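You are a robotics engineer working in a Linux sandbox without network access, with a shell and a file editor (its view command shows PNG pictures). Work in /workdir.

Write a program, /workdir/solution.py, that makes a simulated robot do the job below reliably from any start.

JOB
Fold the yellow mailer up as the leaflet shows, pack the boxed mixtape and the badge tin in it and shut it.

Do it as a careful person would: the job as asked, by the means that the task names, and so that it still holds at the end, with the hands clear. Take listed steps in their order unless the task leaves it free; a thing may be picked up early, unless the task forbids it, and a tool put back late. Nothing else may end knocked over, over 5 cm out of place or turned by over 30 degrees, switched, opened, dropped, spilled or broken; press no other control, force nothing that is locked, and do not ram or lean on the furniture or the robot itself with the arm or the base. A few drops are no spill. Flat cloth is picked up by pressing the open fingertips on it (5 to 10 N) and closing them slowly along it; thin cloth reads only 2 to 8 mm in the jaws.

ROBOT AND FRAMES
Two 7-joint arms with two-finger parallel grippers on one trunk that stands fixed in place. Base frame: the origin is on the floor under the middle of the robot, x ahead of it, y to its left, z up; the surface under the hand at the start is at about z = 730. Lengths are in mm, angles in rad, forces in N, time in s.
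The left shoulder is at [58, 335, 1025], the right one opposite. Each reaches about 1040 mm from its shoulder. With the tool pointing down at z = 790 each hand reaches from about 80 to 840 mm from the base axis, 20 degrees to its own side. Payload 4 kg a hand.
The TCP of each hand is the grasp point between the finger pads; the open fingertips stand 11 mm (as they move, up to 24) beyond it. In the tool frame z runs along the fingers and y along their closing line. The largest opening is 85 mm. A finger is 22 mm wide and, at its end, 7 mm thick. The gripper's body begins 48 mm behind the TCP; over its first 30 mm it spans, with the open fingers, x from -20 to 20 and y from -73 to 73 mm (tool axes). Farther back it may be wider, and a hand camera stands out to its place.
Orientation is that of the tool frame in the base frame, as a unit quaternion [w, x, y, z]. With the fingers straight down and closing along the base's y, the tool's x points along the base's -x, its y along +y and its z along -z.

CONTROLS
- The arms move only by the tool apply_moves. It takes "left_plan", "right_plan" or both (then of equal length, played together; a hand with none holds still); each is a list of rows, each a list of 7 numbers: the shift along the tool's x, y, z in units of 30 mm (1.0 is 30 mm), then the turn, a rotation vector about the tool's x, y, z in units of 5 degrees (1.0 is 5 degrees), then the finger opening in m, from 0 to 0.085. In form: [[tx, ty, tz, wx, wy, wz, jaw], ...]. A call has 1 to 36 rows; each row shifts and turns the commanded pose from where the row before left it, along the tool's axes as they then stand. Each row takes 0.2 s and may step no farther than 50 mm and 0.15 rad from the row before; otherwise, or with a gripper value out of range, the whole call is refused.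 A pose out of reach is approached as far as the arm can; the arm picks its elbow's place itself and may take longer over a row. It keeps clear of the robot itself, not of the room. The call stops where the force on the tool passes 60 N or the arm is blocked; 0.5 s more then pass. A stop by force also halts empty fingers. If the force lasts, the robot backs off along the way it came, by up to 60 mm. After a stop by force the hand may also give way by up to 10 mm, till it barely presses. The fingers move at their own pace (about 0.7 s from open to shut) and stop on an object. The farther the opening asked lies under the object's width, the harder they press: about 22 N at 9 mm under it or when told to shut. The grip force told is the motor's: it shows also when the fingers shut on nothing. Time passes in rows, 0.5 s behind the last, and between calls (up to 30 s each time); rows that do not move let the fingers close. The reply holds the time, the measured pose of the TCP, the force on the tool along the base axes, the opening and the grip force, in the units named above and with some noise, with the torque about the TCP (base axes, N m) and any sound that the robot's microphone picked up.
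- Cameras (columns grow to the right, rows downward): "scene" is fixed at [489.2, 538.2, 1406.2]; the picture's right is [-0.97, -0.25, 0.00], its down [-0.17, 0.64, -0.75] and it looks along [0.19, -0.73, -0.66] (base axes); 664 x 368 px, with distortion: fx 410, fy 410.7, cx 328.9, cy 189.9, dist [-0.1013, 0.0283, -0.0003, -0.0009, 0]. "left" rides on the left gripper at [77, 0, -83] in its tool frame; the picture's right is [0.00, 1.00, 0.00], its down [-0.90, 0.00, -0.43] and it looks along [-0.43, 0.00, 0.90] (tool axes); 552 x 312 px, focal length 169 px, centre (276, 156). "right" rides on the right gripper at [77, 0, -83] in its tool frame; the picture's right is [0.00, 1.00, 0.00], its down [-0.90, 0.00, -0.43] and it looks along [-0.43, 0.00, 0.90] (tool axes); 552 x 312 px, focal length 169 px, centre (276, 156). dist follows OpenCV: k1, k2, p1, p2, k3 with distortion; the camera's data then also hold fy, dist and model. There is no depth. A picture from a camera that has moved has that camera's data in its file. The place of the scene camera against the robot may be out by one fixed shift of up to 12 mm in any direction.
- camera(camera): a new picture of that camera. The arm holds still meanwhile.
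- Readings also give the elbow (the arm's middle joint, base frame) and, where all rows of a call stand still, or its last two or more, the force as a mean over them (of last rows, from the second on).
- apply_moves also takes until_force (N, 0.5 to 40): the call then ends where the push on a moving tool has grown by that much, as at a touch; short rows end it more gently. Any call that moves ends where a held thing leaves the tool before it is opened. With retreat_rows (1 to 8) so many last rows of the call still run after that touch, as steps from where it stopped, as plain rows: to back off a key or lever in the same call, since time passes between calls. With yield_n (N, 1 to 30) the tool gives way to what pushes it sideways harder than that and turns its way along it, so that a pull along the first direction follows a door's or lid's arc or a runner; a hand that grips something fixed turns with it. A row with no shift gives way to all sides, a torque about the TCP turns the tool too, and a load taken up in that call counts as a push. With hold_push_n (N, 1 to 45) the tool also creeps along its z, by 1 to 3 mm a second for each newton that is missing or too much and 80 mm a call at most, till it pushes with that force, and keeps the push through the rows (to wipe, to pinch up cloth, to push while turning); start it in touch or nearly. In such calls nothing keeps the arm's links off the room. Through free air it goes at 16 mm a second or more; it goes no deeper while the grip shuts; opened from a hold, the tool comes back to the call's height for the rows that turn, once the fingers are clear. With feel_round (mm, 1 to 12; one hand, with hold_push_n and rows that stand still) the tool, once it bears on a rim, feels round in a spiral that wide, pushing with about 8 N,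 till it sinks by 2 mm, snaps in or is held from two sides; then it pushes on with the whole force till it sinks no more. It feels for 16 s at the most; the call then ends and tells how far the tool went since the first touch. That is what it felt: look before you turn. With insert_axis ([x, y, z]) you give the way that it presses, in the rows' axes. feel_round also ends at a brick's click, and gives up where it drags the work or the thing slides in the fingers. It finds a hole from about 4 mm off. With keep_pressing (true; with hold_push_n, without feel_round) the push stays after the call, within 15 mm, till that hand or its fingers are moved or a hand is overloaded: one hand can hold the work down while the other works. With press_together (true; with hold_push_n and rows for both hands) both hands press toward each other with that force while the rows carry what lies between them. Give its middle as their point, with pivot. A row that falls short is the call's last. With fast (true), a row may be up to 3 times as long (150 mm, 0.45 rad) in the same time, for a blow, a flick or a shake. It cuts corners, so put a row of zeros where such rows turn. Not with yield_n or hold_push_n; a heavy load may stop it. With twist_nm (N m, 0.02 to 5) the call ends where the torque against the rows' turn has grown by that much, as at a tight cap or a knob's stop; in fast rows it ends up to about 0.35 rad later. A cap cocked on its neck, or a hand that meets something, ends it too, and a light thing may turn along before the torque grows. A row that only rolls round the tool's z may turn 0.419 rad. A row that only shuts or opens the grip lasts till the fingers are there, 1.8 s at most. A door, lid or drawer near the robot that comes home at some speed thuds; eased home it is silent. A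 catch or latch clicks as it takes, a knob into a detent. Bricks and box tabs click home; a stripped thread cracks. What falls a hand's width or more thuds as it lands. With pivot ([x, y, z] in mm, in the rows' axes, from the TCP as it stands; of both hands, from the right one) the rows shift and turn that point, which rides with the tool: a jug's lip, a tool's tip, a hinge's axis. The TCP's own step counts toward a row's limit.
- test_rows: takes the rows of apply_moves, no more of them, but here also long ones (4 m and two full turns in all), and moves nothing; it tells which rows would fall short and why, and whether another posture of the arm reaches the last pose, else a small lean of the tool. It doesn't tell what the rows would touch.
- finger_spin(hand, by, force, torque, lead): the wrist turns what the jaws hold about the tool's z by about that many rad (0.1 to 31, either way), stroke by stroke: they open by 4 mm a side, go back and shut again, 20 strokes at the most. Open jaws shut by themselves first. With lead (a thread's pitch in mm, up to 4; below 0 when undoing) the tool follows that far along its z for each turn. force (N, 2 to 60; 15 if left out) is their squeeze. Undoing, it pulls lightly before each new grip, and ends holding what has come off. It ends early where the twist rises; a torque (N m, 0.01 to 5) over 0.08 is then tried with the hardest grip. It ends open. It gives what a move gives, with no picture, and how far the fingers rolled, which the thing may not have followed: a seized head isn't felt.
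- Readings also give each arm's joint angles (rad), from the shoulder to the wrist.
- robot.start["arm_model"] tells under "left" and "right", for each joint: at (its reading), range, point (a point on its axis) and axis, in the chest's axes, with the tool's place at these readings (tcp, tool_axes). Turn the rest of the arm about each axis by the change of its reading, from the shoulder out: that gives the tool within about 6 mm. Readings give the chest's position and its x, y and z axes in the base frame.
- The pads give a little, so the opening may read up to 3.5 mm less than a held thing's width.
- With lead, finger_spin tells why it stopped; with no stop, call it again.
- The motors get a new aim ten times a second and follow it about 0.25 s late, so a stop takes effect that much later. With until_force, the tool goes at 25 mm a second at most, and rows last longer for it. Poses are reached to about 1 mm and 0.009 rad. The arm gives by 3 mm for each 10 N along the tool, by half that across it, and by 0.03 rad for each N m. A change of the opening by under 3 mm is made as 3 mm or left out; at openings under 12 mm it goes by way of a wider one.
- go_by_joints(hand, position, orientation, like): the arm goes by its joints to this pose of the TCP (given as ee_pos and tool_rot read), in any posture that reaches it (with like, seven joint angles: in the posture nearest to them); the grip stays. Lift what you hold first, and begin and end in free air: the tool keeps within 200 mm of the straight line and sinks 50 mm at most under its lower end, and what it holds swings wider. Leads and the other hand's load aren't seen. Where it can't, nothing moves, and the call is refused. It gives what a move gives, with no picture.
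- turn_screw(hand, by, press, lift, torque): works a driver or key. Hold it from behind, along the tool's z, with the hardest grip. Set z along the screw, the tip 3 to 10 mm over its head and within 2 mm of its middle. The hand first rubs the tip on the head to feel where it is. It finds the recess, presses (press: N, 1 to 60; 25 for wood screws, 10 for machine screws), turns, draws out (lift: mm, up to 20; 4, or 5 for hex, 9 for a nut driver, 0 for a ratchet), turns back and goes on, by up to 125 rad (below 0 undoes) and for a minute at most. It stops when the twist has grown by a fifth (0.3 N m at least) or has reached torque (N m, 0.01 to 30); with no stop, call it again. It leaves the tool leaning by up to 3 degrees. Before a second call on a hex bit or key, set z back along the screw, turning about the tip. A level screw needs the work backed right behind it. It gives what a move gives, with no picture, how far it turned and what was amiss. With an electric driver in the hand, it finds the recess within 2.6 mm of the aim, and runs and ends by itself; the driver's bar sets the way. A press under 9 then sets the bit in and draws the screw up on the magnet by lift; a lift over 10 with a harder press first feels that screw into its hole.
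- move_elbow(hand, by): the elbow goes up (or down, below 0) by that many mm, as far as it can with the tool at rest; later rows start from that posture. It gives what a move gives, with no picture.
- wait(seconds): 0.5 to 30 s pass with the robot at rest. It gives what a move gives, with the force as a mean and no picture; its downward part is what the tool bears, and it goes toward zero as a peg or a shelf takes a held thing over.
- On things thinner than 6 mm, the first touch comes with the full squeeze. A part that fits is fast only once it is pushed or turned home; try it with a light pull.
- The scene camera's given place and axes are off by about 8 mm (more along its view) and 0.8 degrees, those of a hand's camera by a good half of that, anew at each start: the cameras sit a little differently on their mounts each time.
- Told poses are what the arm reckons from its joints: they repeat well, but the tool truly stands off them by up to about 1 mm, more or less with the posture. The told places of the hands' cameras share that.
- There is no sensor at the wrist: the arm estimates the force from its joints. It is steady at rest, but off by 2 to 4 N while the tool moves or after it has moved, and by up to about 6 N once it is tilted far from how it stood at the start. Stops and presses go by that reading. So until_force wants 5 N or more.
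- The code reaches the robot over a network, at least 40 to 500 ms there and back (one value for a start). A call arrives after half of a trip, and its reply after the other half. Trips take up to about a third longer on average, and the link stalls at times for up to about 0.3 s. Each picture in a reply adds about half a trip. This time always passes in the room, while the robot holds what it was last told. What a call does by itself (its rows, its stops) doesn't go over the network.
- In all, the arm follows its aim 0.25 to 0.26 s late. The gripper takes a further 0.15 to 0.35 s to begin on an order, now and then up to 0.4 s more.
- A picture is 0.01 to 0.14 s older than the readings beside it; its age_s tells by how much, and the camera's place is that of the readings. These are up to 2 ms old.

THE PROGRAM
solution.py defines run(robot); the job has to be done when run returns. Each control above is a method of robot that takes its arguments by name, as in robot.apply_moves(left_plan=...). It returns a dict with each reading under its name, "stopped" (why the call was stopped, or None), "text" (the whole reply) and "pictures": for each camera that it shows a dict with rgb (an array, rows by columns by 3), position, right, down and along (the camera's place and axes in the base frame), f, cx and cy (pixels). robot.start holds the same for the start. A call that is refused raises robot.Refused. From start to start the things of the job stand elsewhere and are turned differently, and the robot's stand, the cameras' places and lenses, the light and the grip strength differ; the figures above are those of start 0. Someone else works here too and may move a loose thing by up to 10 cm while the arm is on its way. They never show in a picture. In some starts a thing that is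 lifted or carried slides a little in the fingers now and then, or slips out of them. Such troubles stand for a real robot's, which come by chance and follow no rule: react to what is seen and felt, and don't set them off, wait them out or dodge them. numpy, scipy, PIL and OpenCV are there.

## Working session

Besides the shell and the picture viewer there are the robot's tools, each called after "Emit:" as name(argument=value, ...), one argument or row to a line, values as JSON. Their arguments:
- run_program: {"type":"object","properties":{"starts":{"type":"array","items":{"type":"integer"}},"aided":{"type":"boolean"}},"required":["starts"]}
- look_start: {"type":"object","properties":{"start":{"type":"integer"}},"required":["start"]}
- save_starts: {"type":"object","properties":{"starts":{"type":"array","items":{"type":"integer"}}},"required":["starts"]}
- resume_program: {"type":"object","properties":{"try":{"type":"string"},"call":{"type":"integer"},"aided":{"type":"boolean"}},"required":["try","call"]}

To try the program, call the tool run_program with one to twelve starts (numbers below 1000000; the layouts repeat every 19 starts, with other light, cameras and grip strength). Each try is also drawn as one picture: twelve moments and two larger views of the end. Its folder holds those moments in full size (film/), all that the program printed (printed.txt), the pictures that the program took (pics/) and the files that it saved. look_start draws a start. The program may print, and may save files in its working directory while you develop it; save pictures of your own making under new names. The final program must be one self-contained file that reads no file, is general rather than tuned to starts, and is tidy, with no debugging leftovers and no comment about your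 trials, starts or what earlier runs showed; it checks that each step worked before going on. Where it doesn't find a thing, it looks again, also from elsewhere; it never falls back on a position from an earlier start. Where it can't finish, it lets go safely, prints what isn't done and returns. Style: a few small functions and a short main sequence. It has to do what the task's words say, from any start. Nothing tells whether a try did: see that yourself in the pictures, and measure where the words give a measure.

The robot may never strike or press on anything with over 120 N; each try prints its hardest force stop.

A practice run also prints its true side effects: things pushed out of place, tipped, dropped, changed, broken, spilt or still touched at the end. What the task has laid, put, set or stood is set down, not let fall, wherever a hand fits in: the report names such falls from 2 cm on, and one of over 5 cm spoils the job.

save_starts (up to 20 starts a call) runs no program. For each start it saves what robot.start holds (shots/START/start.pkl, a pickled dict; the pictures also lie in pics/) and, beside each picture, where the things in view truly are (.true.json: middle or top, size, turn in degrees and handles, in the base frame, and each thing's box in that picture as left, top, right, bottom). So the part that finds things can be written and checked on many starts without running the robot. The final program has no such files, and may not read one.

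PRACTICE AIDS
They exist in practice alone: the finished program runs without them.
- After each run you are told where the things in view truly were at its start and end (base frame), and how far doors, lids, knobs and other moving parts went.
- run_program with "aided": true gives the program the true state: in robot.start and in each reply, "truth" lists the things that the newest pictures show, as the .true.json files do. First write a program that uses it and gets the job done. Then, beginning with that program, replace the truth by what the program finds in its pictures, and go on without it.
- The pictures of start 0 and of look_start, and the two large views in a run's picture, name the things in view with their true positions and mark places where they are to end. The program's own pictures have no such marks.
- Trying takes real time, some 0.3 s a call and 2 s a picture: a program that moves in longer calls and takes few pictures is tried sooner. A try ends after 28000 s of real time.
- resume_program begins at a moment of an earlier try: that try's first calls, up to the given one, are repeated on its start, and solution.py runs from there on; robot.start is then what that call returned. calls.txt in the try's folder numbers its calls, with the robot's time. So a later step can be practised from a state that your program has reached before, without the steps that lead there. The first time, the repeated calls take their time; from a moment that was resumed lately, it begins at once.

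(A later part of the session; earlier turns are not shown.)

```bash
cd /workdir && cat src/vision.py src/dev.py
```

```text
# ---------------------------------------------------------------- seeing

def tint(rgb, colour):
    """How strong this colour is in each pixel, and which pixels have it."""
    r, g, b = cv2.GaussianBlur(np.asarray(rgb, np.float32), (0, 0), 0.6).transpose(2, 0, 1)
    strength, share, hue = {'yellow': (np.minimum(r, g) - b, 0.34, r > 0.8 * g),
                            'pink': (r - g, 0.3, b > 0.75 * g),
                            'blue': (b - r, 0.3, b > 1.12 * g),
                            'green': (g - r, 0.14, g > 0.92 * b)}[colour]
    return strength, hue & (strength > share * (np.maximum(np.maximum(r, g), b) + 20))


def sample(image, pixels):
    """The image's values at these pixels, 0 outside it."""
    pixels = np.asarray(pixels, np.float32)
    return cv2.remap(image.astype(np.float32), pixels[..., 0], pixels[..., 1], cv2.INTER_LINEAR)


class View:
    """A picture of a hand's camera. Its mount is the camera's error: a shift (mm) and a turn (mrad) in its own axes."""

    def __init__(self, picture, mount):
        self.mount, self.f = mount, picture['f']
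        self.position, self.centre = np.array(picture['position']), np.array([picture['cx'], picture['cy']]) - 0.5
        self.axes = np.array([picture['right'], picture['down'], picture['along']])
        self.tints = {colour: tint(picture['rgb'], colour) for colour in ('yellow', 'pink', 'blue', 'green')}

    def camera(self):
        axes = Rotation.from_rotvec(self.mount[3:] / 1000).as_matrix() @ self.axes
        return self.position + self.mount[:3] @ self.axes, axes

    def project(self, points):
        position, axes = self.camera()
        local = (points - position) @ axes.T
        return self.centre + self.f * local[..., :2] / np.maximum(local[..., 2:], 10.0)

    def ground(self, pixel, z):
        """Where the ray through this pixel comes down to this height."""
        position, axes = self.camera()
        ray = np.append((pixel - self.centre) / self.f, 1.0) @ axes
        return position + ray * (z - position[2]) / min(ray[2], -0.05)

    def draw(self, solids):
        """The silhouette of convex solids, and their outlines as pairs of corners. A four-cornered one is a face."""
        pixels, first, edges = self.project(np.vstack(solids)), 0, []
        mask = np.zeros(self.tints['green'][1].shape, np.uint8)
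        for solid in solids:
            corners = pixels[first:first + len(solid)].astype(np.float32)
            if len(solid) > 4 or cv2.contourArea(corners, oriented=True) < 0:
                hull = cv2.convexHull(corners, returnPoints=False).ravel()
                cv2.fillConvexPoly(mask, np.round(corners[hull] * 16).astype(np.int32), 1, shift=4)
                edges += zip(hull + first, np.roll(hull, -1) + first)
            first += len(solid)
        return mask, edges

    def outline(self, solids):
        """Points along the silhouette, as weights on the solids' corners, and the outward normals there."""
        (mask, edges), pixels = self.draw(solids), self.project(np.vstack(solids))
        weights, normals = [np.zeros((0, len(pixels)))], [np.zeros((0, 2))]
        for i, j in edges:
            way = pixels[j] - pixels[i]
            n = min(int(np.linalg.norm(way) / 2.5), 200)
            if n:
                part = np.zeros((n, len(pixels)))
                part[:, j] = (np.arange(n) + 0.5) / n
                part[:, i] = 1 - part[:, j]
                weights.append(part)
                normals.append(np.tile([way[1], -way[0]] / np.linalg.norm(way), (n, 1)))
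        weights, normals = np.vstack(weights), np.vstack(normals)
        if not len(weights):
            return weights, normals
        beyond = (weights @ pixels)[:, None] + normals[:, None] * np.array([[2.0], [3.5]])
        free = sample(1 - mask, beyond).min(1) > 0.9
        return weights[free], normals[free]

    def edge_offsets(self, colour, pixels, normals, reach):
        """How far along each normal the colour ends, NaN where it does not within reach."""
        strength, mask = self.tints[colour]
        offsets = np.arange(-reach - 2, reach + 2.1, 0.5)
        lines = pixels[:, None] + normals[:, None] * offsets[:, None]
        level, inside = sample(strength, lines), sample(mask, lines)
        fall = level[:, :-4] - level[:, 4:]
        ends = (inside[:, :-8] > 0.5) & (inside[:, 8:] < 0.5)
        score = np.where(ends, fall[:, 2:-2], 0) / (1 + (offsets[4:-4] / reach) ** 2)
        best = score.argmax(1)
        a, b, c = (fall[np.arange(len(best)), best + k] for k in (1, 2, 3))
        peak = np.clip((a - c) / np.minimum(2 * (a - 2 * b + c), -1e-3), -1, 1)
        return np.where(score.max(1) > 5, offsets[4:-4][best] + 0.5 * peak, np.nan)

    def agreement(self, colour, solids):
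        """Pixels that bear these solids out, and pixels that speak against them. Hidden parts do neither."""
        model, seen = self.draw(solids)[0], self.tints[colour][1]
        near = cv2.connectedComponents((model | seen).astype(np.uint8))[1]
        stray = np.isin(near, np.unique(near[model > 0])) & (cv2.dilate(model, np.ones((3, 3))) == 0)
        bare = self.tints['green'][1] & (cv2.erode(model, np.ones((3, 3))) > 0)
        return np.array([np.sum(seen & (model > 0)), np.sum(stray) + np.sum(bare)])


def fit(views, colour, shape, values, spreads, mounts=(), reaches=(10, 7, 5, 3, 3, 2, 2)):
    """Adjust a shape's values (and the mounts given) till its outline lies on this colour's edges in the views."""
    values = np.array(values, float)
    unknowns = [(values, i) for i in range(len(values))] + [(mount, i) for mount in mounts for i in range(6)]
    spreads = np.concatenate([spreads] + [[5, 5, 5, 8, 8, 8]] * len(mounts))
    moved = np.zeros(len(unknowns))
    for reach in reaches:
        solids = shape(values)
        corners = np.vstack(solids)
        before, slopes = [view.project(corners) for view in views], []
        for array, i in unknowns:
            array[i] += 0.1
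            nudged = np.vstack(shape(values)) if array is values else corners
            slopes.append([(view.project(nudged) - pixels) / 0.1 for view, pixels in zip(views, before)])
            array[i] -= 0.1
        rows, gaps = [np.zeros((0, len(unknowns)))], [[]]
        for k, view in enumerate(views):
            weights, normals = view.outline(solids)
            if len(weights):
                gap = view.edge_offsets(colour, weights @ before[k], normals, reach)
                rows.append(np.transpose([np.sum(weights @ slope[k] * normals, 1) for slope in slopes])[~np.isnan(gap)])
                gaps.append(gap[~np.isnan(gap)])
        rows, gaps, step = np.vstack(rows), np.concatenate(gaps), np.zeros(len(unknowns))
        for _ in range(4):
            trusted = rows.T / (1 + ((gaps - rows @ step) / (0.3 * reach)) ** 2) ** 2
            step = np.linalg.solve(trusted @ rows + np.diag(spreads ** -2.0), trusted @ gaps - moved / spreads ** 2)
        moved += step
        for (array, i), change in zip(unknowns, step):
            array[i] += change
    return values


def match(views, colour, solids):
    """From 0 to 1: how well the views bear these solids out."""
    good, bad = sum(view.agreement(colour, solids) for view in views)
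    return good / (good + bad + 10)


def search(views, solids, place, span, turns):
    """The pose (x, y, yaw) round this place at which the mailer's solids best cover the yellow."""
    shifts = np.arange(-span, span + 1, 8.0)
    grid = np.array([(x, y, 0) for x in shifts for y in shifts])
    scores = np.zeros((len(turns), len(grid)))
    middles = place.local([solid.mean(0) for solid in solids])
    for view in views:
        yellow = view.tints['yellow'][1].astype(np.uint8)
        border = np.exp(-(cv2.distanceTransform(yellow, 2, 3) + cv2.distanceTransform(1 - yellow, 2, 3)) ** 2 / 32)
        rim = place.local(view.outline(solids)[0] @ np.vstack(solids))
        for k, by in enumerate(turns):
            turned = Place(*place.origin, place.yaw + by)
            for image, points in ((border, rim[::len(rim) // 80 + 1]), (yellow, middles)):
                if len(points):
                    scores[k] += sample(image, view.project(grid[:, None] + turned.world(points))).mean(1)
    k, i = np.unravel_index(scores.argmax(), scores.shape)
    return [*(place.origin + grid[i])[:2], place.yaw + turns[k]]


def table_edge(views):
    """A place on the table's front edge, straight ahead of the robot, its x pointing into the table."""
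    xs, ys = np.arange(380.0, 600.0), np.arange(-400.0, 401.0, 8)
    points = []
    for view in views:
        pixels = view.project(np.array([[(x, y, TABLE) for x in xs] for y in ys]))
        (strength, green), yellow = view.tints['green'], view.tints['yellow'][1]
        level, on, off = sample(strength, pixels), sample(green, pixels), sample(~green & ~yellow, pixels)
        rise = np.where((off[:, :-12] > 0.9) & (on[:, 12:] > 0.9), level[:, 8:-4] - level[:, 4:-8], 0)
        points += [(xs[6 + line.argmax()], y) for line, y in zip(rise, ys) if line.max() > 4]
    if len(points) < 20:
        return None
    x, y = np.transpose(points)
    near = np.abs(x - np.median(x)) < 15
    for limit in (8, 4, 3):
        slope, edge = np.polyfit(y[near], x[near], 1)
        near = np.abs(x - edge - slope * y) < limit
    return Place(edge, 0, TABLE, -np.degrees(slope))

np.set_printoptions(precision=1, suppress=True, linewidth=160)
KNOWN={'stopped','text','time','chest position','chest axes','truth','pictures','arm_model','taken'}|{h+'_'+k for h in('left','right') for k in ('ee_pos','tool_rot','force','ft_torque','grip_width','grip_force','joint angles','elbow')}
_call=Arms.call
NC=[0]
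def _dcall(self,control,**o):
    r=_call(self,control,**o); NC[0]+=1
    odd=[(k,v) for k,v in r.items() if k not in KNOWN and not any(w in k for w in ('joints allow','mean force','so far','still pressing','stopped in'))]
    if odd: print('  note',NC[0],str(odd)[:250])
    return r
Arms.call=_dcall
def truth(a): return {x['name']:x for x in a.state.get('truth') or []}
def short(k): return k[14:].replace('left ','L').replace('right ','R').replace(' wall','').replace('front ear','Fe').replace('back ear','Be').replace('lid wing','wing')
def show(a,tag='',cam=None):
    if cam: a.look(cam)
    f=lambda v:'['+' '.join('%.1f'%x for x in v)+']'
    T=truth(a); m=T.get('yellow mailer',{})
    print(NC[0],'%.0fs'%a.state['time'],tag,*[f"{HAND[s][0]} e{f(a.pose(s)[0]-a.goal[s][0])} F{f(a.force(s))}" for s in HAND],
      *([' '.join(f"{short(k)}={v['now']:.0f}" for k,v in sorted(T.items()) if 'now' in v and abs(v['now'])>1),m.get('centre'),m.get('yaw'),m.get('tilt') or ''] if cam else []))
def tplace(a,cam=None):
    if cam: a.look(cam)
    T=truth(a); m=T['yellow mailer']; c=np.array(m['centre']); yaw=m['yaw']+90
    if yaw>90: yaw-=180
    piv={'right outer wall':(0,-103.2),'left outer wall':(0,103.2),'front wall':(-52.5,0),'back wall':(52.5,0)}
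    A=[(0,0)];B=[c[:2]]
    for k,v in piv.items():
        if 'yellow mailer '+k in T: A.append(v); B.append(T['yellow mailer '+k]['pivot'][:2])
    A=np.array(A,float);B=np.array(B,float); a0=A-A.mean(0); b0=B-B.mean(0)
    w=3000.; r=np.radians(yaw)
    th=np.arctan2((a0[:,0]*b0[:,1]-a0[:,1]*b0[:,0]).sum()+w*np.sin(r),(a0*b0).sum()+w*np.cos(r))
    o=B.mean(0)-turn(UP,np.degrees(th))[:2,:2]@A.mean(0)
    return Place(o[0],o[1],730,np.degrees(th))
import pickle
def snap(a,side,tag):
    p=a.look(HAND[side]); pickle.dump(dict(p,truth=a.state.get('truth'),side=side,tag=tag,width=a.width(side)),open('snap_%03d_%s_%s.pkl'%(NC[0]+100*(a.robot.start['time']>1),HAND[side][0],tag.replace(' ','_')),'wb'))
    SEEN.update(truth(a))
SEEN={}
def tthing(name):
    t=SEEN[name]; return Place(*t['centre'][:2],730,(t['yaw']+180)%180-90)
```

```bash
cd /workdir && cat src/fold.py
```

```text
# ---------------------------------------------------------------- folding

UPPER, LOWER = (-11, 0), (11, 0)       # the fingertips' corners away from and toward the hand's camera


def blend(value, start, end, first, last):
    """Goes from first to last as value goes from start to end."""
    return first + (last - first) * float(np.clip((value - start) / (end - start), 0, 1))


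def inward(side, tilt, ahead=0.0):
    """Tool axes that point from this side toward the middle (and so many degrees ahead), the camera on top."""
    return pointing(tilt, -side * (90 - ahead), side * (90 + ahead))


def slide_blank(arms, box, goal):
    """Cage the flat blank by two corners between an ear and a side flap, and slide it."""
    ends = {s: 1 if box.local(goal.world((0, s * 154, 0)))[0] < 1 or goal.local(box.world((0, s * 154, 0)))[0] > -1 else -1 for s in HAND}

    def corner(place, side, gap, height):
        axes = aim(ahead=10 if ends[side] > 0 else 0, spin=90 * side)
        return place.tip((ends[side] * (51 + gap), side * (159 + gap), height), axes, 0, (0, 7 * side * ends[side]))
    arms.travel({s: [corner(box, s, 7, 110), corner(box, s, 7, 10)] for s in HAND})
    arms.move({s: [corner(box, s, 7, -1), corner(box, s, 0, -1)] for s in HAND}, step=10)
    between = [Place(*(box.origin + k * (goal.origin - box.origin)), box.yaw + k * (goal.yaw - box.yaw))
               for k in (0.25, 0.5, 0.75, 1)]
    arms.move({s: [corner(place, s, 0, -1.5) for place in between] for s in HAND}, step=14)
    arms.travel({s: [corner(goal, s, 5, 1), corner(goal, s, 5, 20)] for s in HAND})
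    for s in HAND: snap(arms,s,'near')


def fold_back_wall(arms, box):
    """Rock the blank on the table's edge to get a finger under the lid, then sweep the lid over."""
    rock, hold, under = aim(ahead=45), aim(ahead=70), inward(1, 62)
    arms.travel({-1: [box.tip((-90, 40, 70), rock, 0, LOWER), box.tip((-90, 40, 10), rock, 0, LOWER)],
                 1: [box.tip((155, 150, 70), under), box.tip((155, 150, 12), under)]})
    arms.move({-1: [box.tip((-88, 40, -17), rock, 0, LOWER)]}, step=10)
    arms.move({1: [box.tip((155, 102, 12), under)]})
    arms.travel({-1: [box.tip((-90, 40, 20), rock, 0, LOWER), box.tip((-10, 50, 16), hold, 0, LOWER)]})
    arms.press(-1, 24)

    def behind(angle):
        x, z = polar(blend(angle, 90, 140, 105, 75), angle) + polar(14, angle - 90)
        return box.tip((52.5 + x, blend(angle, 15, 50, 102, 75), z),
                       inward(1, blend(angle, 15, 50, 62, 80), blend(angle, 40, 90, 0, -15)))
    arms.move({1: [behind(a) for a in range(20, 161, 10)]})
    arms.call('wait', seconds=4)
    arms.travel({1: [behind(a) for a in range(135, 59, -15)] + [box.tip((130, 175, 100), inward(1, 70))]})


def fold_front_wall(arms, box):
    """Come under the overhanging front wall and fold it far over."""
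    hold, under = aim(left=-45, ahead=9), aim(ahead=50)
    arms.travel({1: [box.tip((-15, 190, 130), hold)]})
    arms.travel({-1: [arms.shifted(-1, 25 * UP), box.tip((-110, -20, 40), under, 0, UPPER)]})
    arms.travel({1: [box.tip((-5, 52, 70), hold), box.tip((16, 52, 16), hold)],
                 -1: [box.tip((-110, -20, 0), under, 0, UPPER), box.tip((-110, -20, -20), under, 0, UPPER)]})
    arms.press(1, 32)

    def outside(angle):
        x, z = polar(blend(angle, 40, 90, 36, 42), 180 - angle) + polar(1.5, 270 - angle)
        return box.tip((x - 52.5, -20, z + 1.5), aim(ahead=blend(angle, 80, 155, 50, 15)), 0, UPPER)
    arms.move({-1: [box.tip((-84, -20, -20), under, 0, UPPER)] + [outside(a) for a in range(5, 171, 15)]})
    arms.call('wait', seconds=4)
    arms.travel({-1: [outside(a) for a in range(135, 59, -25)] + [box.tip((-90, -60, 90), aim(ahead=30))]})


def fold_ears(arms, box, side):
    """Sweep each ear of this side round its corner till it nearly lies on its wall."""
    for end in (-1, 1):
        axes = aim(left=-32 * side, ahead=4 + 8 * end)

        def spot(out, within, height=10):
            return box.tip((end * (54 - within), side * (100 + out), height), axes)
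        sweep = [spot(41, 8), spot(28, 22), spot(8, 28), spot(-12, 32), spot(-24, 30), spot(-30, 22)]
        arms.move({side: [spot(72, -42, 30), spot(72, -42), spot(42, -42)] + sweep + [sweep[-1]] * 5})
        arms.travel({side: [spot(-24, 30), spot(-5, 34), spot(25, 38), spot(72, 30, 20)]})


def hold_floor(arms, box, side):
    axes = aim(left=-12 * side, ahead=14)
    arms.travel({side: [box.tip((0, side * 200, 85), axes), box.tip((0, side * 36, 80), axes),
                        box.tip((8, side * 36, 14), axes)]})
    arms.press(side, 30)


def leave_floor(arms, box, side):
    up = 70 * UP - 8 * box.axes[:, 0]
    arms.travel({side: [arms.shifted(side, up), arms.shifted(side, up + box.axes[:, 1] * side * 170)]})


def straighten_walls(arms, box, side):
    """Push the front wall and the lid upright again."""
    axes = aim(ahead=15)
    arms.move({side: [box.tip((-60, side * 170, 70), axes, 0, UPPER), box.tip((-80, side * 60, 70), axes, 0, UPPER),
                      box.tip((-75, side * 60, 38), axes, 0, UPPER), box.tip((-50, side * 60, 38), axes, 0, UPPER),
                      box.tip((-50, side * 60, 38), axes, 0, UPPER), box.tip((-70, side * 60, 38), axes, 0, UPPER),
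                      box.tip((-70, side * 60, 70), axes, 0, UPPER), box.tip((-10, side * 200, 80), inward(side, 60))]})
    axes = inward(side, 80, -12)
    arms.move({side: [box.tip((110, side * 170, 100), axes), box.tip((110, side * 100, 100), axes), box.tip((90, side * 80, 100), axes),
                      box.tip((54, side * 80, 100), axes), box.tip((54, side * 80, 100), axes), box.tip((85, side * 80, 100), axes),
                      box.tip((90, side * 170, 100), axes)]})


def raise_side(arms, box, side):
    """Come under the side flap where it overhangs, and stand it up against the ears."""
    under = inward(side, 50, 28)

    def spot(x, y, z, axes=under):
        return box.tip((x, side * y, z), axes, 0, LOWER)

    def rising(angle):
        y, z = polar(88, angle) + polar(1.5, angle - 90)
        return spot(blend(angle, 18, 45, -36, -16), 103.2 + y, 1.5 + z, inward(side, 50, blend(angle, 18, 60, 28, 0)))
    arms.travel({side: [spot(-30, 226, 60), spot(-48, 222, 22), spot(-48, 220, -10)]})
    arms.move({side: [spot(-42, 190, -10), spot(-40, 189, 22)] + [rising(a) for a in range(18, 91, 12)]})


def roll_side(arms, box, side):
    """Roll the inner wall over with one finger, the other staying outside, and pinch the walls together."""
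    jaw, upright = 50, aim(ahead=8)

    def rolling(angle):
        y, z = polar(blend(angle, 180, 230, 38, 35), angle) + polar(2, angle - 90)
        return box.tip((0, side * (blend(angle, 120, 250, 103.2, 96.2) + y), 50.5 + z),
                       aim(left=-side * blend(angle, 135, 225, 42, 0), ahead=8), jaw,
                       (0, -side * (jaw / 2 + blend(angle, 120, 160, 7, 0))))
    arms.move({side: [rolling(a) for a in (85, 85, *range(105, 241, 15))] + [box.tip((0, side * 99.75, 14), upright)] * 5})
    show(arms,'pinched',HAND[side]); print(arms.width(side))
    arms.travel({side: [box.tip((0, side * 99.75, 16), upright, 24)] * 3 + [box.tip((0, side * 99.75, 64), upright, 24)]})
    arms.move({side: [box.tip((0, side * 99, 62), upright)] * 3 + [box.tip((0, side * 99, z), upright) for z in (48, 42, 36, 36)]})
    show(arms,'pressed',HAND[side]); print(box.local(arms.tips(side)), arms.sounds)
    arms.travel({side: [box.tip((0, side * 99, 80), upright)]})


def grip_lid(arms, box, side, top=54):
    axes = inward(side, 0)
    arms.travel({side: [box.tip((0, side * 140, 220), axes, 70), box.tip((top, -side * 10, 220), axes, 70),
                        box.tip((top, -side * 10, 190), axes, 70)]})
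    arms.move({side: [box.tip((54, -side * 10, 145), axes, 70)] + [box.tip((54, -side * 10, 136), axes)] * 5})
    show(arms,'lid gripped',HAND[side]); print(arms.width(side))


def leave_lid(arms, box, side):
    arms.travel({side: [arms.shifted(side, 0 * UP, 40)] * 3 + [arms.shifted(side, 80 * UP, 40),
                        arms.shifted(side, 80 * UP + side * 270 * box.axes[:, 1], 0)]})


def fold_wing(arms, box, side, gap):
    """Sweep the wing over with one finger, the other staying behind the lid, and pinch it to this gap."""
    axes, jaw = inward(side, 75), 44

    def behind(angle):
        y, x = polar(24, -angle) + polar(4.5, 90 - angle)
        return box.tip((54 + x + jaw / 2 + 3.5, side * (92 + y), 112), axes, jaw)
    arms.travel({side: [box.tip((100, side * 160, 112), axes, jaw), behind(-25)]})
    arms.move({side: [behind(a) for a in range(0, 141, 20)] + [box.tip((51, side * 68, 112), axes, gap)] * 6})
    show(arms,'wing over',HAND[side]); print(arms.width(side))


def leave_wing(arms, box, side):
    axes = inward(side, 75)
    arms.travel({side: [box.tip((48, side * 70, 112), axes, 30)] * 3 + [box.tip((45, side * 160, 125), axes, 50)]})


def fold_tuck(arms, box, side):
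    axes = inward(side, 10)

    def behind(angle, into=0.0):
        normal = polar(1.0, angle)
        x, z = polar(30, 90 + angle) + (1.5 - into) * normal
        return box.touch((53 + x, -side * 35, 153.5 + z), (normal[0], 0, normal[1]), axes)
    arms.travel({side: [arms.shifted(side, 0 * UP, 30)] * 3 + [arms.shifted(side, 75 * UP, 30),
                        box.tip((75, -side * 35, 208), axes), behind(0, -10)]})
    arms.move({side: [behind(a, 1 + a / 40) for a in (*range(0, 141, 20), 140, 140)]}, step=14)
    arms.travel({side: [behind(a) for a in (120, 100, 80, 60)] + [box.tip((30, 0, 205), axes)]})
    show(arms,'tuck rest',HAND[side])


def hold_wall(arms, box, side):
    """Lay both fingertips on the top of a side wall, clear of the lid's way."""
    axes = inward(side, 82)
    arms.travel({side: [box.tip((0, side * 160, 85), axes, 50, UPPER), box.tip((0, side * 99.5, 62), axes, 50, UPPER)]})
    arms.press(side, 36)


def shut_lid(arms, box, side):
    """Bring the lid down, one finger on it and one bending the tuck flap in behind the front wall."""
    axes, jaw = aim(ahead=15, spin=90 * side), 36

    def front_finger(*points):
        return [box.tip((x, 0, z), axes, jaw, (0, side * jaw / 2)) for x, z in points]
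    arms.travel({side: front_finger((40, 205), (76, 190), (76, 142))})
    arms.move({side: front_finger((31, 136), (3, 120), (-13, 106), (-54, 104), (-54, 104), (-50, 92), (-35, 84),
                                  (-35, 84), (-36, 68), (-38, 60))}, step=12)
    show(arms,'tuck in',HAND[side])
    arms.move({side: front_finger((-62, 58), (-62, 58), (-64, 41), (-64, 38), (-64, 38))}, step=12)
    show(arms,'lid down',HAND[side])
    arms.travel({side: front_finger((-66, 110))})


def leave_wall(arms, box, side):
    arms.travel({side: [arms.shifted(side, 20 * UP), arms.shifted(side, 40 * UP + side * 80 * box.axes[:, 1])]})
```

```bash
cd /workdir && cat src/pack.py; ls src; cat src/t10.py t10.py 2>/dev/null; cat vt.py; cat fake.py; cat mont.py
```

```text
# ---------------------------------------------------------------- the things to pack

POSTURE = [-0.15, 0.5, -0.75, 1.36, 0.33, 1.42, 2.4]      # leaves the wrist room to turn its camera inward


def within_reach(side, goal):
    wrist = goal[0] - 309 * goal[1][:, 2]
    return np.linalg.norm(wrist - (58, 335 * side, 1025)) < 705


def take_standing(arms, tape):
    """Grip the upright mixtape by its faces. Far away the hand leans, and the mixtape tips into its jaws."""
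    def grip(tilt, jaw, back=0.0):
        x, z = polar(8.5, tilt) + polar(44 + back, 90 + tilt)
        return *tape.tip((x - 8.5, 0, z), aim(ahead=tilt, spin=90), 17)[:2], jaw
    tilt = next((t for t in range(0, 28, 3) if within_reach(1, grip(t, 0))), None)
    arms.travel({1: [grip(tilt, 85, 110), grip(tilt, 85, 70)]})
    snap(arms,1,'over tape')
    arms.move({1: [grip(tilt, 85)] * 2 + [grip(tilt, 0)] * 6}, step=20)
    show(arms,'gripped'); print(tilt, arms.width(1))
    return arms.move({1: [arms.shifted(1, 18 * UP)]}, carrying=True)


def lay_down(arms, spot):
    """Lean the mixtape far over on its lower edge, and let it sink flat with the opening finger."""
    def leaning(tilt, lift, jaw=0.0, back=0.0):
        x, z = polar(8.5, tilt) + polar(44 + back, 90 + tilt)
        return *spot.tip((x + 34, 0, z + lift), aim(ahead=tilt, spin=90), 17)[:2], jaw
    arms.move({1: [leaning(20, 18), leaning(58, 10)]}, step=35, carrying=True)
    arms.move({1: [leaning(58, 0)]}, step=5, carrying=True, until_force=6)
    show(arms,'leaning','left')
    arms.move({1: [leaning(58, 0, 36)] * 3 + [leaning(58, -2, 36, 45)]}, step=10)
    arms.travel({1: [leaning(58, 40, 85, 60), spot.tip((0, 0, 120), aim(spin=90), 85)]})
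    snap(arms,1,'laid')


def survey(arms):
    for s in HAND:
        x, y, z, w = Rotation.from_matrix(aim(ahead=20, spin=10 * s)).as_quat()
        arms.call('go_by_joints', hand=HAND[s], position=[510, 180 * s, 1050], orientation=[w, x, y, z], like=POSTURE)
        arms.settle(s)
    print([arms.state[HAND[s] + '_joint angles'] for s in HAND])
    arms.travel({s: [arms.shifted(s, 0 * UP, 0)] for s in HAND})
    for s in HAND: snap(arms,s,'survey1')
    arms.travel({s: [(np.array([600, 300 * s, 1000.0]), inward(s, 45), 0)] for s in HAND})
    for s in HAND: snap(arms,s,'survey2')
    print([arms.state[HAND[s] + '_joint angles'] for s in HAND])


def watch(box, side):
    return box.tip((-20, side * 170, 215), inward(side, 35))


def take_flat(arms, side, thing, size):
    """Grip a lying thing across its width, by the upper part of its edges."""
    def grip(height, jaw):
        return *thing.tip((0, 0, size[2] - 10 + height), aim(spin=90 * side), size[0])[:2], jaw
    arms.travel({side: [grip(110, 85)]})
    snap(arms,side,'over flat')
    arms.move({side: [grip(25, 85), grip(0, 85), grip(0, 85)] + [grip(0, 0)] * 4}, step=30)
    show(arms,'gripped'); print(arms.width(side))
    return arms.move({side: [arms.shifted(side, 25 * UP)]}, carrying=True)


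def draw_near(arms, side, thing, size):
    """Reach behind a lying thing that is too far away to grip, and draw it toward the shoulder."""
    away = thing.origin[:2] - (58, 335 * side)
    line = Place(*thing.origin, np.degrees(np.arctan2(away[1], away[0])))
    behind = np.abs(line.axes[:, 0] @ thing.axes[:, :2]) @ size[:2] / 2 if size[0] != size[1] else size[0] / 2

    def hook(x, z, tilt):
        return line.tip((x, 0, z), aim(ahead=tilt, spin=20 * side), 24, LOWER)
    tilt = next(t for t in range(10, 50, 5) if within_reach(side, hook(behind + 28, 4, t)))
    arms.travel({side: [hook(behind - 20, 90, tilt), hook(behind + 28, 50, tilt), hook(behind + 28, 4, tilt)]})
    end = behind + 660 - np.linalg.norm(away)
    arms.move({side: [hook(end, 4, 10)]}, step=18)
    arms.travel({side: [hook(end + 15, 6, 10), hook(end + 15, 100, 10)]})


def put_in(arms, box, side, y, size):
    """Lower what the hand holds into the mailer, leaning it clear of the lid, and let go just over the floor."""
    def holding(rise, jaw=0.0, out=0.0):
        x, z = polar(rise, 99)
        return *box.tip((4 + x, y + side * out, 22 + z), aim(ahead=9, spin=90 * side), size[0])[:2], jaw
    arms.move({side: [holding(55, 0, 190), holding(55)]}, step=35, carrying=True)
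    show(arms,'over box',HAND[side])
    arms.move({side: [holding(0)]}, step=12, carrying=True)
    show(arms,'in box',HAND[side])
    arms.move({side: [holding(0, size[0] + 6)] * 4})
    show(arms,'let go',HAND[side])
    arms.travel({side: [holding(70, size[0] + 6), holding(110, size[0] + 6, 40)]})
    snap(arms,side,'packed')
dev.py
fold.py
model.py
motion.py
pack.py
vision.py
def look(a,box,side,tag):
    a.travel({side:[watch(box,side)]}); snap(a,side,tag)
    T=truth(a); M=tplace(a) if 'yellow mailer' in T else box
    print(NC[0],'%.0fs'%a.state['time'],tag,M.origin[:2],'%.1f'%M.yaw,' '.join(f"{short(k)}={v['now']:.0f}" for k,v in sorted(T.items()) if 'now' in v and abs(v['now'])>1),a.force(-side))
    return M
def lidtop():
    return 53+147*np.sin(np.radians(90-SEEN['yellow mailer back wall']['now']-SEEN['yellow mailer lid']['now']))
def run(robot):
    a=Arms(robot); survey(a); M=tplace(a)
    take_standing(a,tthing('boxed mixtape')); lay_down(a,Place(675,390,730,0))
    G=Place(512,0,730,0); slide_blank(a,M,G)
    a.travel({s:[watch(G,s)] for s in HAND}); look(a,G,1,'slid'); M=look(a,G,-1,'slid')
    steps(a,M)
def steps(a,M):
    fold_back_wall(a,M); M=look(a,M,1,'back')
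    fold_front_wall(a,M); M=look(a,M,-1,'front')
    fold_ears(a,M,-1); M=look(a,M,-1,'ears')
    straighten_walls(a,M,-1); M=look(a,M,-1,'straight')
    raise_side(a,M,-1); roll_side(a,M,-1); M=look(a,M,-1,'side')
    leave_floor(a,M,1); hold_floor(a,M,-1); M=look(a,M,1,'swapped')
    fold_ears(a,M,1); M=look(a,M,1,'ears')
    raise_side(a,M,1); roll_side(a,M,1); leave_floor(a,M,-1); M=look(a,M,1,'side')
    G=Place(557,0,730,0); grip_lid(a,M,1); a.move({1:[G.tip((54,-10,136),inward(1,0))]},step=15); leave_lid(a,G,1); M=look(a,G,1,'tray')
    packing(a,M)
def packing(a,M):
    hold_wall(a,M,-1); take_flat(a,1,tthing('boxed mixtape'),TAPE); put_in(a,M,1,30,TAPE); leave_wall(a,M,-1); M=look(a,M,1,'tape in')
    M=look(a,M,-1,'tape in'); tin=Place(*tthing('badge tin').origin)
    if not within_reach(-1,tin.tip((0,0,10),aim())):
        draw_near(a,-1,tin,TIN); snap(a,-1,'drawn'); tin=Place(*tthing('badge tin').origin)
    hold_wall(a,M,1); take_flat(a,-1,tin,TIN); put_in(a,M,-1,-54,TIN); leave_wall(a,M,1); look(a,M,1,'tin in'); M=look(a,M,-1,'tin in')
    print([(M.local(SEEN[n]['centre']),SEEN[n]['yaw'],SEEN[n]['tilt']) for n in('boxed mixtape','badge tin')])
    closing(a,M)
def closing(a,M):
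    grip_lid(a,M,-1,lidtop()); fold_wing(a,M,1,8); leave_wing(a,M,1); leave_lid(a,M,-1); M=look(a,M,1,'wing')
    grip_lid(a,M,1,lidtop()); fold_wing(a,M,-1,0); fold_tuck(a,M,1); leave_wing(a,M,-1); look(a,M,1,'tuck'); M=look(a,M,-1,'tuck')
    hold_wall(a,M,-1); shut_lid(a,M,1); leave_wall(a,M,-1); look(a,M,1,'shut'); look(a,M,-1,'shut')
import glob,pickle,sys,time
from solution import *
np.set_printoptions(precision=2,suppress=True,linewidth=170)
def load(d,pat): return [pickle.load(open(f,'rb')) for f in sorted(glob.glob(f'{d}/snap_*{pat}*.pkl'))]
def tp(p):
    class A: state={'truth':p['truth']}
    M=tplace(A); return np.array([*M.origin[:2],M.yaw])
def over(p,v,solids,colour='yellow',k=3,pad=25):
    im=cv2.resize(np.array(p['rgb'])[:,:,::-1],None,fx=k,fy=k,interpolation=cv2.INTER_CUBIC); w,n=v.outline(solids); P=w@v.project(np.vstack(solids))
    g=v.edge_offsets(colour,P,n,2) if len(P) else []
    for q,e in zip(P,g): cv2.circle(im,tuple(np.round((q+.5)*k-.5).astype(int)),1,(0,0,255) if np.isnan(e) else (255,0,0),-1)
    if not len(P): return im
    lo=np.maximum(P.min(0)-pad,0).astype(int)*k; hi=(P.max(0)+pad).astype(int)*k
    return im[lo[1]:hi[1],lo[0]:hi[0]]
def tile(ims,cols,S=480):
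    T=[]
    for im in ims:
        s=S/max(im.shape[:2]); im=cv2.resize(im,None,fx=s,fy=s,interpolation=cv2.INTER_AREA); t=np.zeros((S,S,3),np.uint8); t[:im.shape[0],:im.shape[1]]=im[:S,:S]; T.append(t)
    while len(T)%cols: T.append(0*T[0])
    cv2.imwrite('v/a.png',np.vstack([np.hstack(T[i:i+cols]) for i in range(0,len(T),cols)]))
flat=lambda v: mailer_solids(Place(v[0],v[1],TABLE,v[2]),{})
def calib(d):
    mounts={s:np.zeros(6) for s in HAND}; P=load(d,'survey'); V=[View(p,mounts[p['side']]) for p in P]
    g=search(V[:2],flat((610,0,0)),Place(610,0,TABLE,0),240,np.arange(-60,61,5.))
    v=fit(V,'yellow',flat,g,[50,50,20],reaches=(10,7,5)); v=fit(V,'yellow',flat,v,[50,50,20],list(mounts.values()))
    return mounts,P,V,g,v
if __name__=='__main__':
    ims=[]
    for d in sys.argv[1:]:
        t=time.time(); mounts,P,V,g,v=calib(d); print(d,np.array(g),v,tp(P[0]),*mounts.values(),match(V,'yellow',flat(v)),time.time()-t)
        ims+=[over(p,w,flat(v)) for p,w in zip(P,V)]
        E=table_edge(V[2:]); print('edge',E.origin,E.yaw,[table_edge([w]).origin[0] for w in V[2:]])
        for p in load(d,'slid'):
            w=View(p,mounts[p['side']]); print(fit([w],'yellow',flat,(505,4,2),[50,50,20]),tp(p))
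    tile(ims,4)
"""kinematic dry run: reach, joint limits, hand-hand and hand-table clearance"""
import sys,pickle,numpy as np,importlib
from scipy.spatial import cKDTree
from scipy.spatial.transform import Rotation as Rot
import kin
def reach(j): return np.sqrt(57.5**2-(j/2-5.5)**2)-33
def cloud(j):
    P=[]; r=reach(j)
    for s in np.r_[np.arange(0,190,4.)]:
        y=np.interp(s,[0,8,48,85,100,125,190],[7,11,31.5,61,55,37.5,42])+j/2*np.interp(s,[0,48,85,100],[1,1,0.3,0])
        x=11 if s<37 else 19.5 if s<100 else 37.5
        ys=np.linspace(-y,y,int(y/2.5)+2); xs=np.linspace(-x,x,int(x/2.5)+2)
        if s>=115: pts=[(y*np.cos(t),y*np.sin(t)) for t in np.linspace(0,6.28,40)]
        else: pts=[(a,b) for a in(-x,x) for b in ys]+[(a,b) for a in xs for b in(-y,y)]
        P+=[(a,b,r-s) for a,b in pts if s>55 or abs(b)>=j/2-0.1]
    box=lambda xs,ys,zs:[(a,b,c) for a in np.linspace(*xs,8) for b in np.linspace(*ys,8) for c in np.linspace(*zs,5)]
    P+=box((64,90),(-13,13),(-108,-83))+box((-60,-35),(-20,20),(-142,-108))+box((35,80),(-47,47),(-165,-140))
    P+=[(45*np.cos(t),45*np.sin(t),z) for t in np.linspace(0,6.28,24) for z in np.arange(-340,-170,12)]
    return np.array(P)
class Fake:
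    class Refused(Exception): pass
    def __init__(s,start=4,edge=484):
        s.start=pickle.load(open(f'shots/{start}/start.pkl','rb')); s.st=dict(s.start); s.n=0; s.edge=edge; s.P={}; s.q={}; s.j={}
        for h in('left','right'):
            w,x,y,z=s.st[h+'_tool_rot']; s.P[h]=(np.array(s.st[h+'_ee_pos']),Rot.from_quat([x,y,z,w]).as_matrix()); s.q[h]=np.array(s.st[h+'_joint angles']); s.j[h]=85.
    obst={}
    def box(s,M,only=None,**f):
        import cv2; S=sys.modules['solution']; folds={}
        for k,v in f.items():
            if k[0] in 'LR': folds[k[1:].replace('_',' '),1 if k[0]=='L' else -1]=v
            elif k in S.PANELS: folds[k]=v
            else:
                for sd in(1,-1): folds[k.replace('_',' '),sd]=v
        fr=S.panel_frames(folds); s.obst={}
        for n,(par,_,_,o) in S.PANELS.items():
            nm=n if isinstance(n,str) else 'LR'[n[1]<0]+n[0]
            if n=='floor' or (only and not any(w in nm for w in only)): continue
            o=np.array(o,np.float32); lo,hi=o.min(0),o.max(0)
            G=[(x,y,1.5) for x in np.linspace(lo[0],hi[0],int((hi-lo)[0]/3)+2) for y in np.linspace(lo[1],hi[1],int((hi-lo)[1]/3)+2) if cv2.pointPolygonTest(o,(float(x),float(y)),True)>-0.01]
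            s.obst[nm]=cKDTree(M.world(np.array(G)@fr[n][0].T+fr[n][1]))
    def pts(s,h): return cloud(s.j[h])@s.P[h][1].T+s.P[h][0]
    def reply(s,stopped=None):
        for h in s.P:
            x,y,z,w=Rot.from_matrix(s.P[h][1]).as_quat(); s.st.update({h+'_ee_pos':list(s.P[h][0]),h+'_tool_rot':[w,x,y,z],h+'_grip_width':s.j[h]})
        s.st['stopped']=stopped; return dict(s.st)
    def apply_moves(s,left_plan=None,right_plan=None,**o):
        s.n+=1; plans={h:p for h,p in(('left',left_plan),('right',right_plan)) if p}; W={}; stop=None
        def warn(k,v,f=min): W[k]=f(W.get(k,v),v)
        N=len(next(iter(plans.values()))); s.st['time']+=0.2*N+0.7
        for i in range(N):
            for h,pl in plans.items():
                r=np.array(pl[i]); p,R=s.P[h]; s.P[h]=(p+R@r[:3]*30,R@Rot.from_rotvec(np.radians(r[3:6]*5)).as_matrix()); s.j[h]=r[6]*1000
                p,R=s.P[h]; d=np.linalg.norm(p-309*R[:,2]-[58,335 if h=='left' else -335,1025])
                if d<258: warn(h+' near',d)
                if d>722: warn(h+' far',d,max)
                s.q[h],e=kin.ik(h,p,R,s.q[h],25)
                if e>5e-3: warn(h+' ik',e*1000,max)
                c=s.pts(h); z=c[c[:,0]>s.edge][:,2]
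                if len(z) and z.min()<732 and 'until_force' not in o and 'hold_push_n' not in o: warn(h+' table',z.min()-730)
                for nm,t in s.obst.items():
                    d=t.query(c,distance_upper_bound=9)[0].min()
                    if d<9: warn(h[0]+':'+nm,d-1.5)
                if 'until_force' in o and (c[:,2].min()<733 or i==N-2): stop='as much as was asked'
            if np.linalg.norm(s.P['left'][0]-s.P['right'][0])<450:
                d=cKDTree(s.pts('left')).query(s.pts('right'),distance_upper_bound=25)[0].min()
                if d<25: warn('hands',d)
            if stop: break
        if W:
            import traceback; f=[x for x in traceback.extract_stack() if x.name not in('move','travel','call','_dcall','apply_moves','press')][-1]
            print(s.n,f.name,f.lineno,{k:round(float(v),1) for k,v in W.items()})
        return s.reply(stop)
    def wait(s,seconds): s.st['time']+=seconds; return s.reply()
    def camera(s,camera): return s.reply()
if __name__=='__main__':
    sys.path.insert(0,'.'); S=importlib.import_module('solution'); S.show=S.snap=lambda *a,**k:None; S.Arms.call=S._call
    F=Fake(); a=S.Arms(F); M=S.Place(509,0,730,0); g=dict(vars(S),a=a,M=M,F=F); exec(sys.argv[1],g); print('time',F.st['time'],'calls',F.n)
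import sys
from PIL import Image, ImageDraw
def mont(files,out='v/a.png',cols=2,scale=1.0):
    ims=[Image.open(f).convert('RGB') for f in files]
    ims=[i.resize((int(i.width*scale),int(i.height*scale)),Image.LANCZOS) for i in ims]
    W=max(i.width for i in ims);H=max(i.height for i in ims)
    rows=(len(ims)+cols-1)//cols
    m=Image.new('RGB',(W*cols,H*rows))
    for k,(i,f) in enumerate(zip(ims,files)):
        m.paste(i,((k%cols)*W,(k//cols)*H)); ImageDraw.Draw(m).text(((k%cols)*W+3,(k//cols)*H+3),f.split('/')[-1][:-4],fill=(255,0,255))
    m.save('/workdir/'+out)
if __name__=='__main__':
    mont(sys.argv[3:],cols=int(sys.argv[1]),scale=float(sys.argv[2]))
```

```bash
cd /workdir && ls runs/041_start18 runs/041_start18/film runs/041_start14 | head -120; cat runs/041_start18/printed.txt | cut -c1-300 | head -30; sed -n 25,45p runs/041_start18/calls.txt | cut -c1-220
```

```text
runs/041_start14:
calls.txt
film
film.png
pics
printed.txt
snap_004_l_survey1.pkl
snap_005_r_survey1.pkl
snap_007_l_survey2.pkl
snap_008_r_survey2.pkl
snap_010_l_over_tape.pkl
snap_018_l_laid.pkl
snap_023_l_near.pkl
snap_024_r_near.pkl
snap_027_l_slid.pkl
snap_029_r_slid.pkl
snap_040_l_back.pkl
snap_050_r_front.pkl
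snap_056_r_ears.pkl
snap_060_r_straight.pkl
snap_070_r_side.pkl
snap_076_l_swapped.pkl
snap_082_l_ears.pkl
snap_093_l_side.pkl
snap_100_l_tray.pkl
snap_105_l_over_flat.pkl
snap_115_l_packed.pkl
snap_118_l_tape_in.pkl
snap_120_r_tape_in.pkl
snap_125_r_over_flat.pkl
snap_135_r_packed.pkl
snap_138_l_tin_in.pkl
snap_140_r_tin_in.pkl
snap_150_l_wing.pkl
snap_163_l_tuck.pkl
snap_165_r_tuck.pkl
snap_178_l_shut.pkl
snap_180_r_shut.pkl
solution.py

runs/041_start18:
calls.txt
film
film.png
pics
printed.txt
snap_004_l_survey1.pkl
snap_005_r_survey1.pkl
snap_007_l_survey2.pkl
snap_008_r_survey2.pkl
snap_010_l_over_tape.pkl
snap_018_l_laid.pkl
snap_023_l_near.pkl
snap_024_r_near.pkl
snap_027_l_slid.pkl
snap_029_r_slid.pkl
snap_040_l_back.pkl
snap_050_r_front.pkl
solution.py

runs/041_start18/film:
00_0s.png
01_21s.png
02_29s.png
03_41s.png
04_49s.png
05_60s.png
06_66s.png
07_79s.png
08_85s.png
09_97s.png
10_106s.png
11_112s.png
[[-0.379, 0.342, -1.056, 1.682, 0.579, 1.051, 2.121], [-0.394, 0.353, -1.086, 1.677, 0.593, 1.063, 2.11]]
[[-0.735, 0.899, -0.888, 1.199, -0.129, 1.333, 1.676], [-0.745, 0.911, -0.913, 1.201, -0.112, 1.33, 1.658]]
11 29s gripped l e[0.7 0.3 0.8] F[0.4 0.9 0.6] r e[0.7 -0.2 -0.5] F[1.2 -1.2 1.4]
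0 16.9
15 35s leaning l e[1.4 -0.2 1.2] F[-3.0 -1.8 -1.6] r e[0.7 -0.2 -0.6] F[1.4 -0.5 1.6]  [628.0, 31.0, 731.0] -92.0 
27 54s slid [508.7  -0.7] 0.2  [-0.2 -0.5  2.4]
29 56s slid [508.7  -0.7] 0.2  [-1.7  0.5 -2.3]
40 82s back [484.  -15.6] 2.9 LBe=1 Lwing=8 Router=1 [-38.9 -10.6   7.4]
  note 42 [('heard', 'thud')]
50 109s front [420.  65.] -23.0  [-7.5  7.5 31.8]
  note 51 [('right hand out of reach, approached as far as the arm can', 'row 8 (row 8: joint 4 at its end (1 is at the shoulder); short by 35.0 mm and 0.14 rad)')]
Traceback (most recent call last):
  File "solution.py", line 761, in run
    steps(a,M)
    ~~~~~^^^^^
  File "solution.py", line 765, in steps
    fold_ears(a,M,-1); M=look(a,M,-1,'ears')
    ~~~~~~~~~^^^^^^^^
  File "solution.py", line 527, in fold_ears
    arms.move({side: [spot(72, -42, 30), spot(72, -42), spot(42, -42)] + sweep + [sweep[-1]] * 5})
    ~~~~~~~~~^^^^^^^^^^^^^^^^^^^^^^^^^^^^^^^^^^^^^^^^^^^^^^^^^^^^^^^^^^^^^^^^^^^^^^^^^^^^^^^^^^^^^
  File "solution.py", line 146, in move
    raise Trouble(why)
<run_path>.Trouble: right hand out of reach, approached as far as the arm can: row 8 (row 8: joint 4 at its end (1 is at the shoulder); short by 35.0 mm and 0.14 rad)
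25 53.6 s apply_moves
26 54.5 s apply_moves
27 54.7 s camera
28 55.7 s apply_moves
29 56.0 s camera
30 60.0 s apply_moves
31 61.3 s apply_moves
32 62.4 s apply_moves
33 64.1 s apply_moves
34 65.8 s apply_moves
35 67.5 s apply_moves
36 71.5 s apply_moves
37 76.2 s wait
38 79.5 s apply_moves
39 82.0 s apply_moves
40 82.2 s camera
41 85.2 s apply_moves
42 86.9 s apply_moves
43 89.6 s apply_moves
44 91.3 s apply_moves
45 93.0 s apply_moves
```

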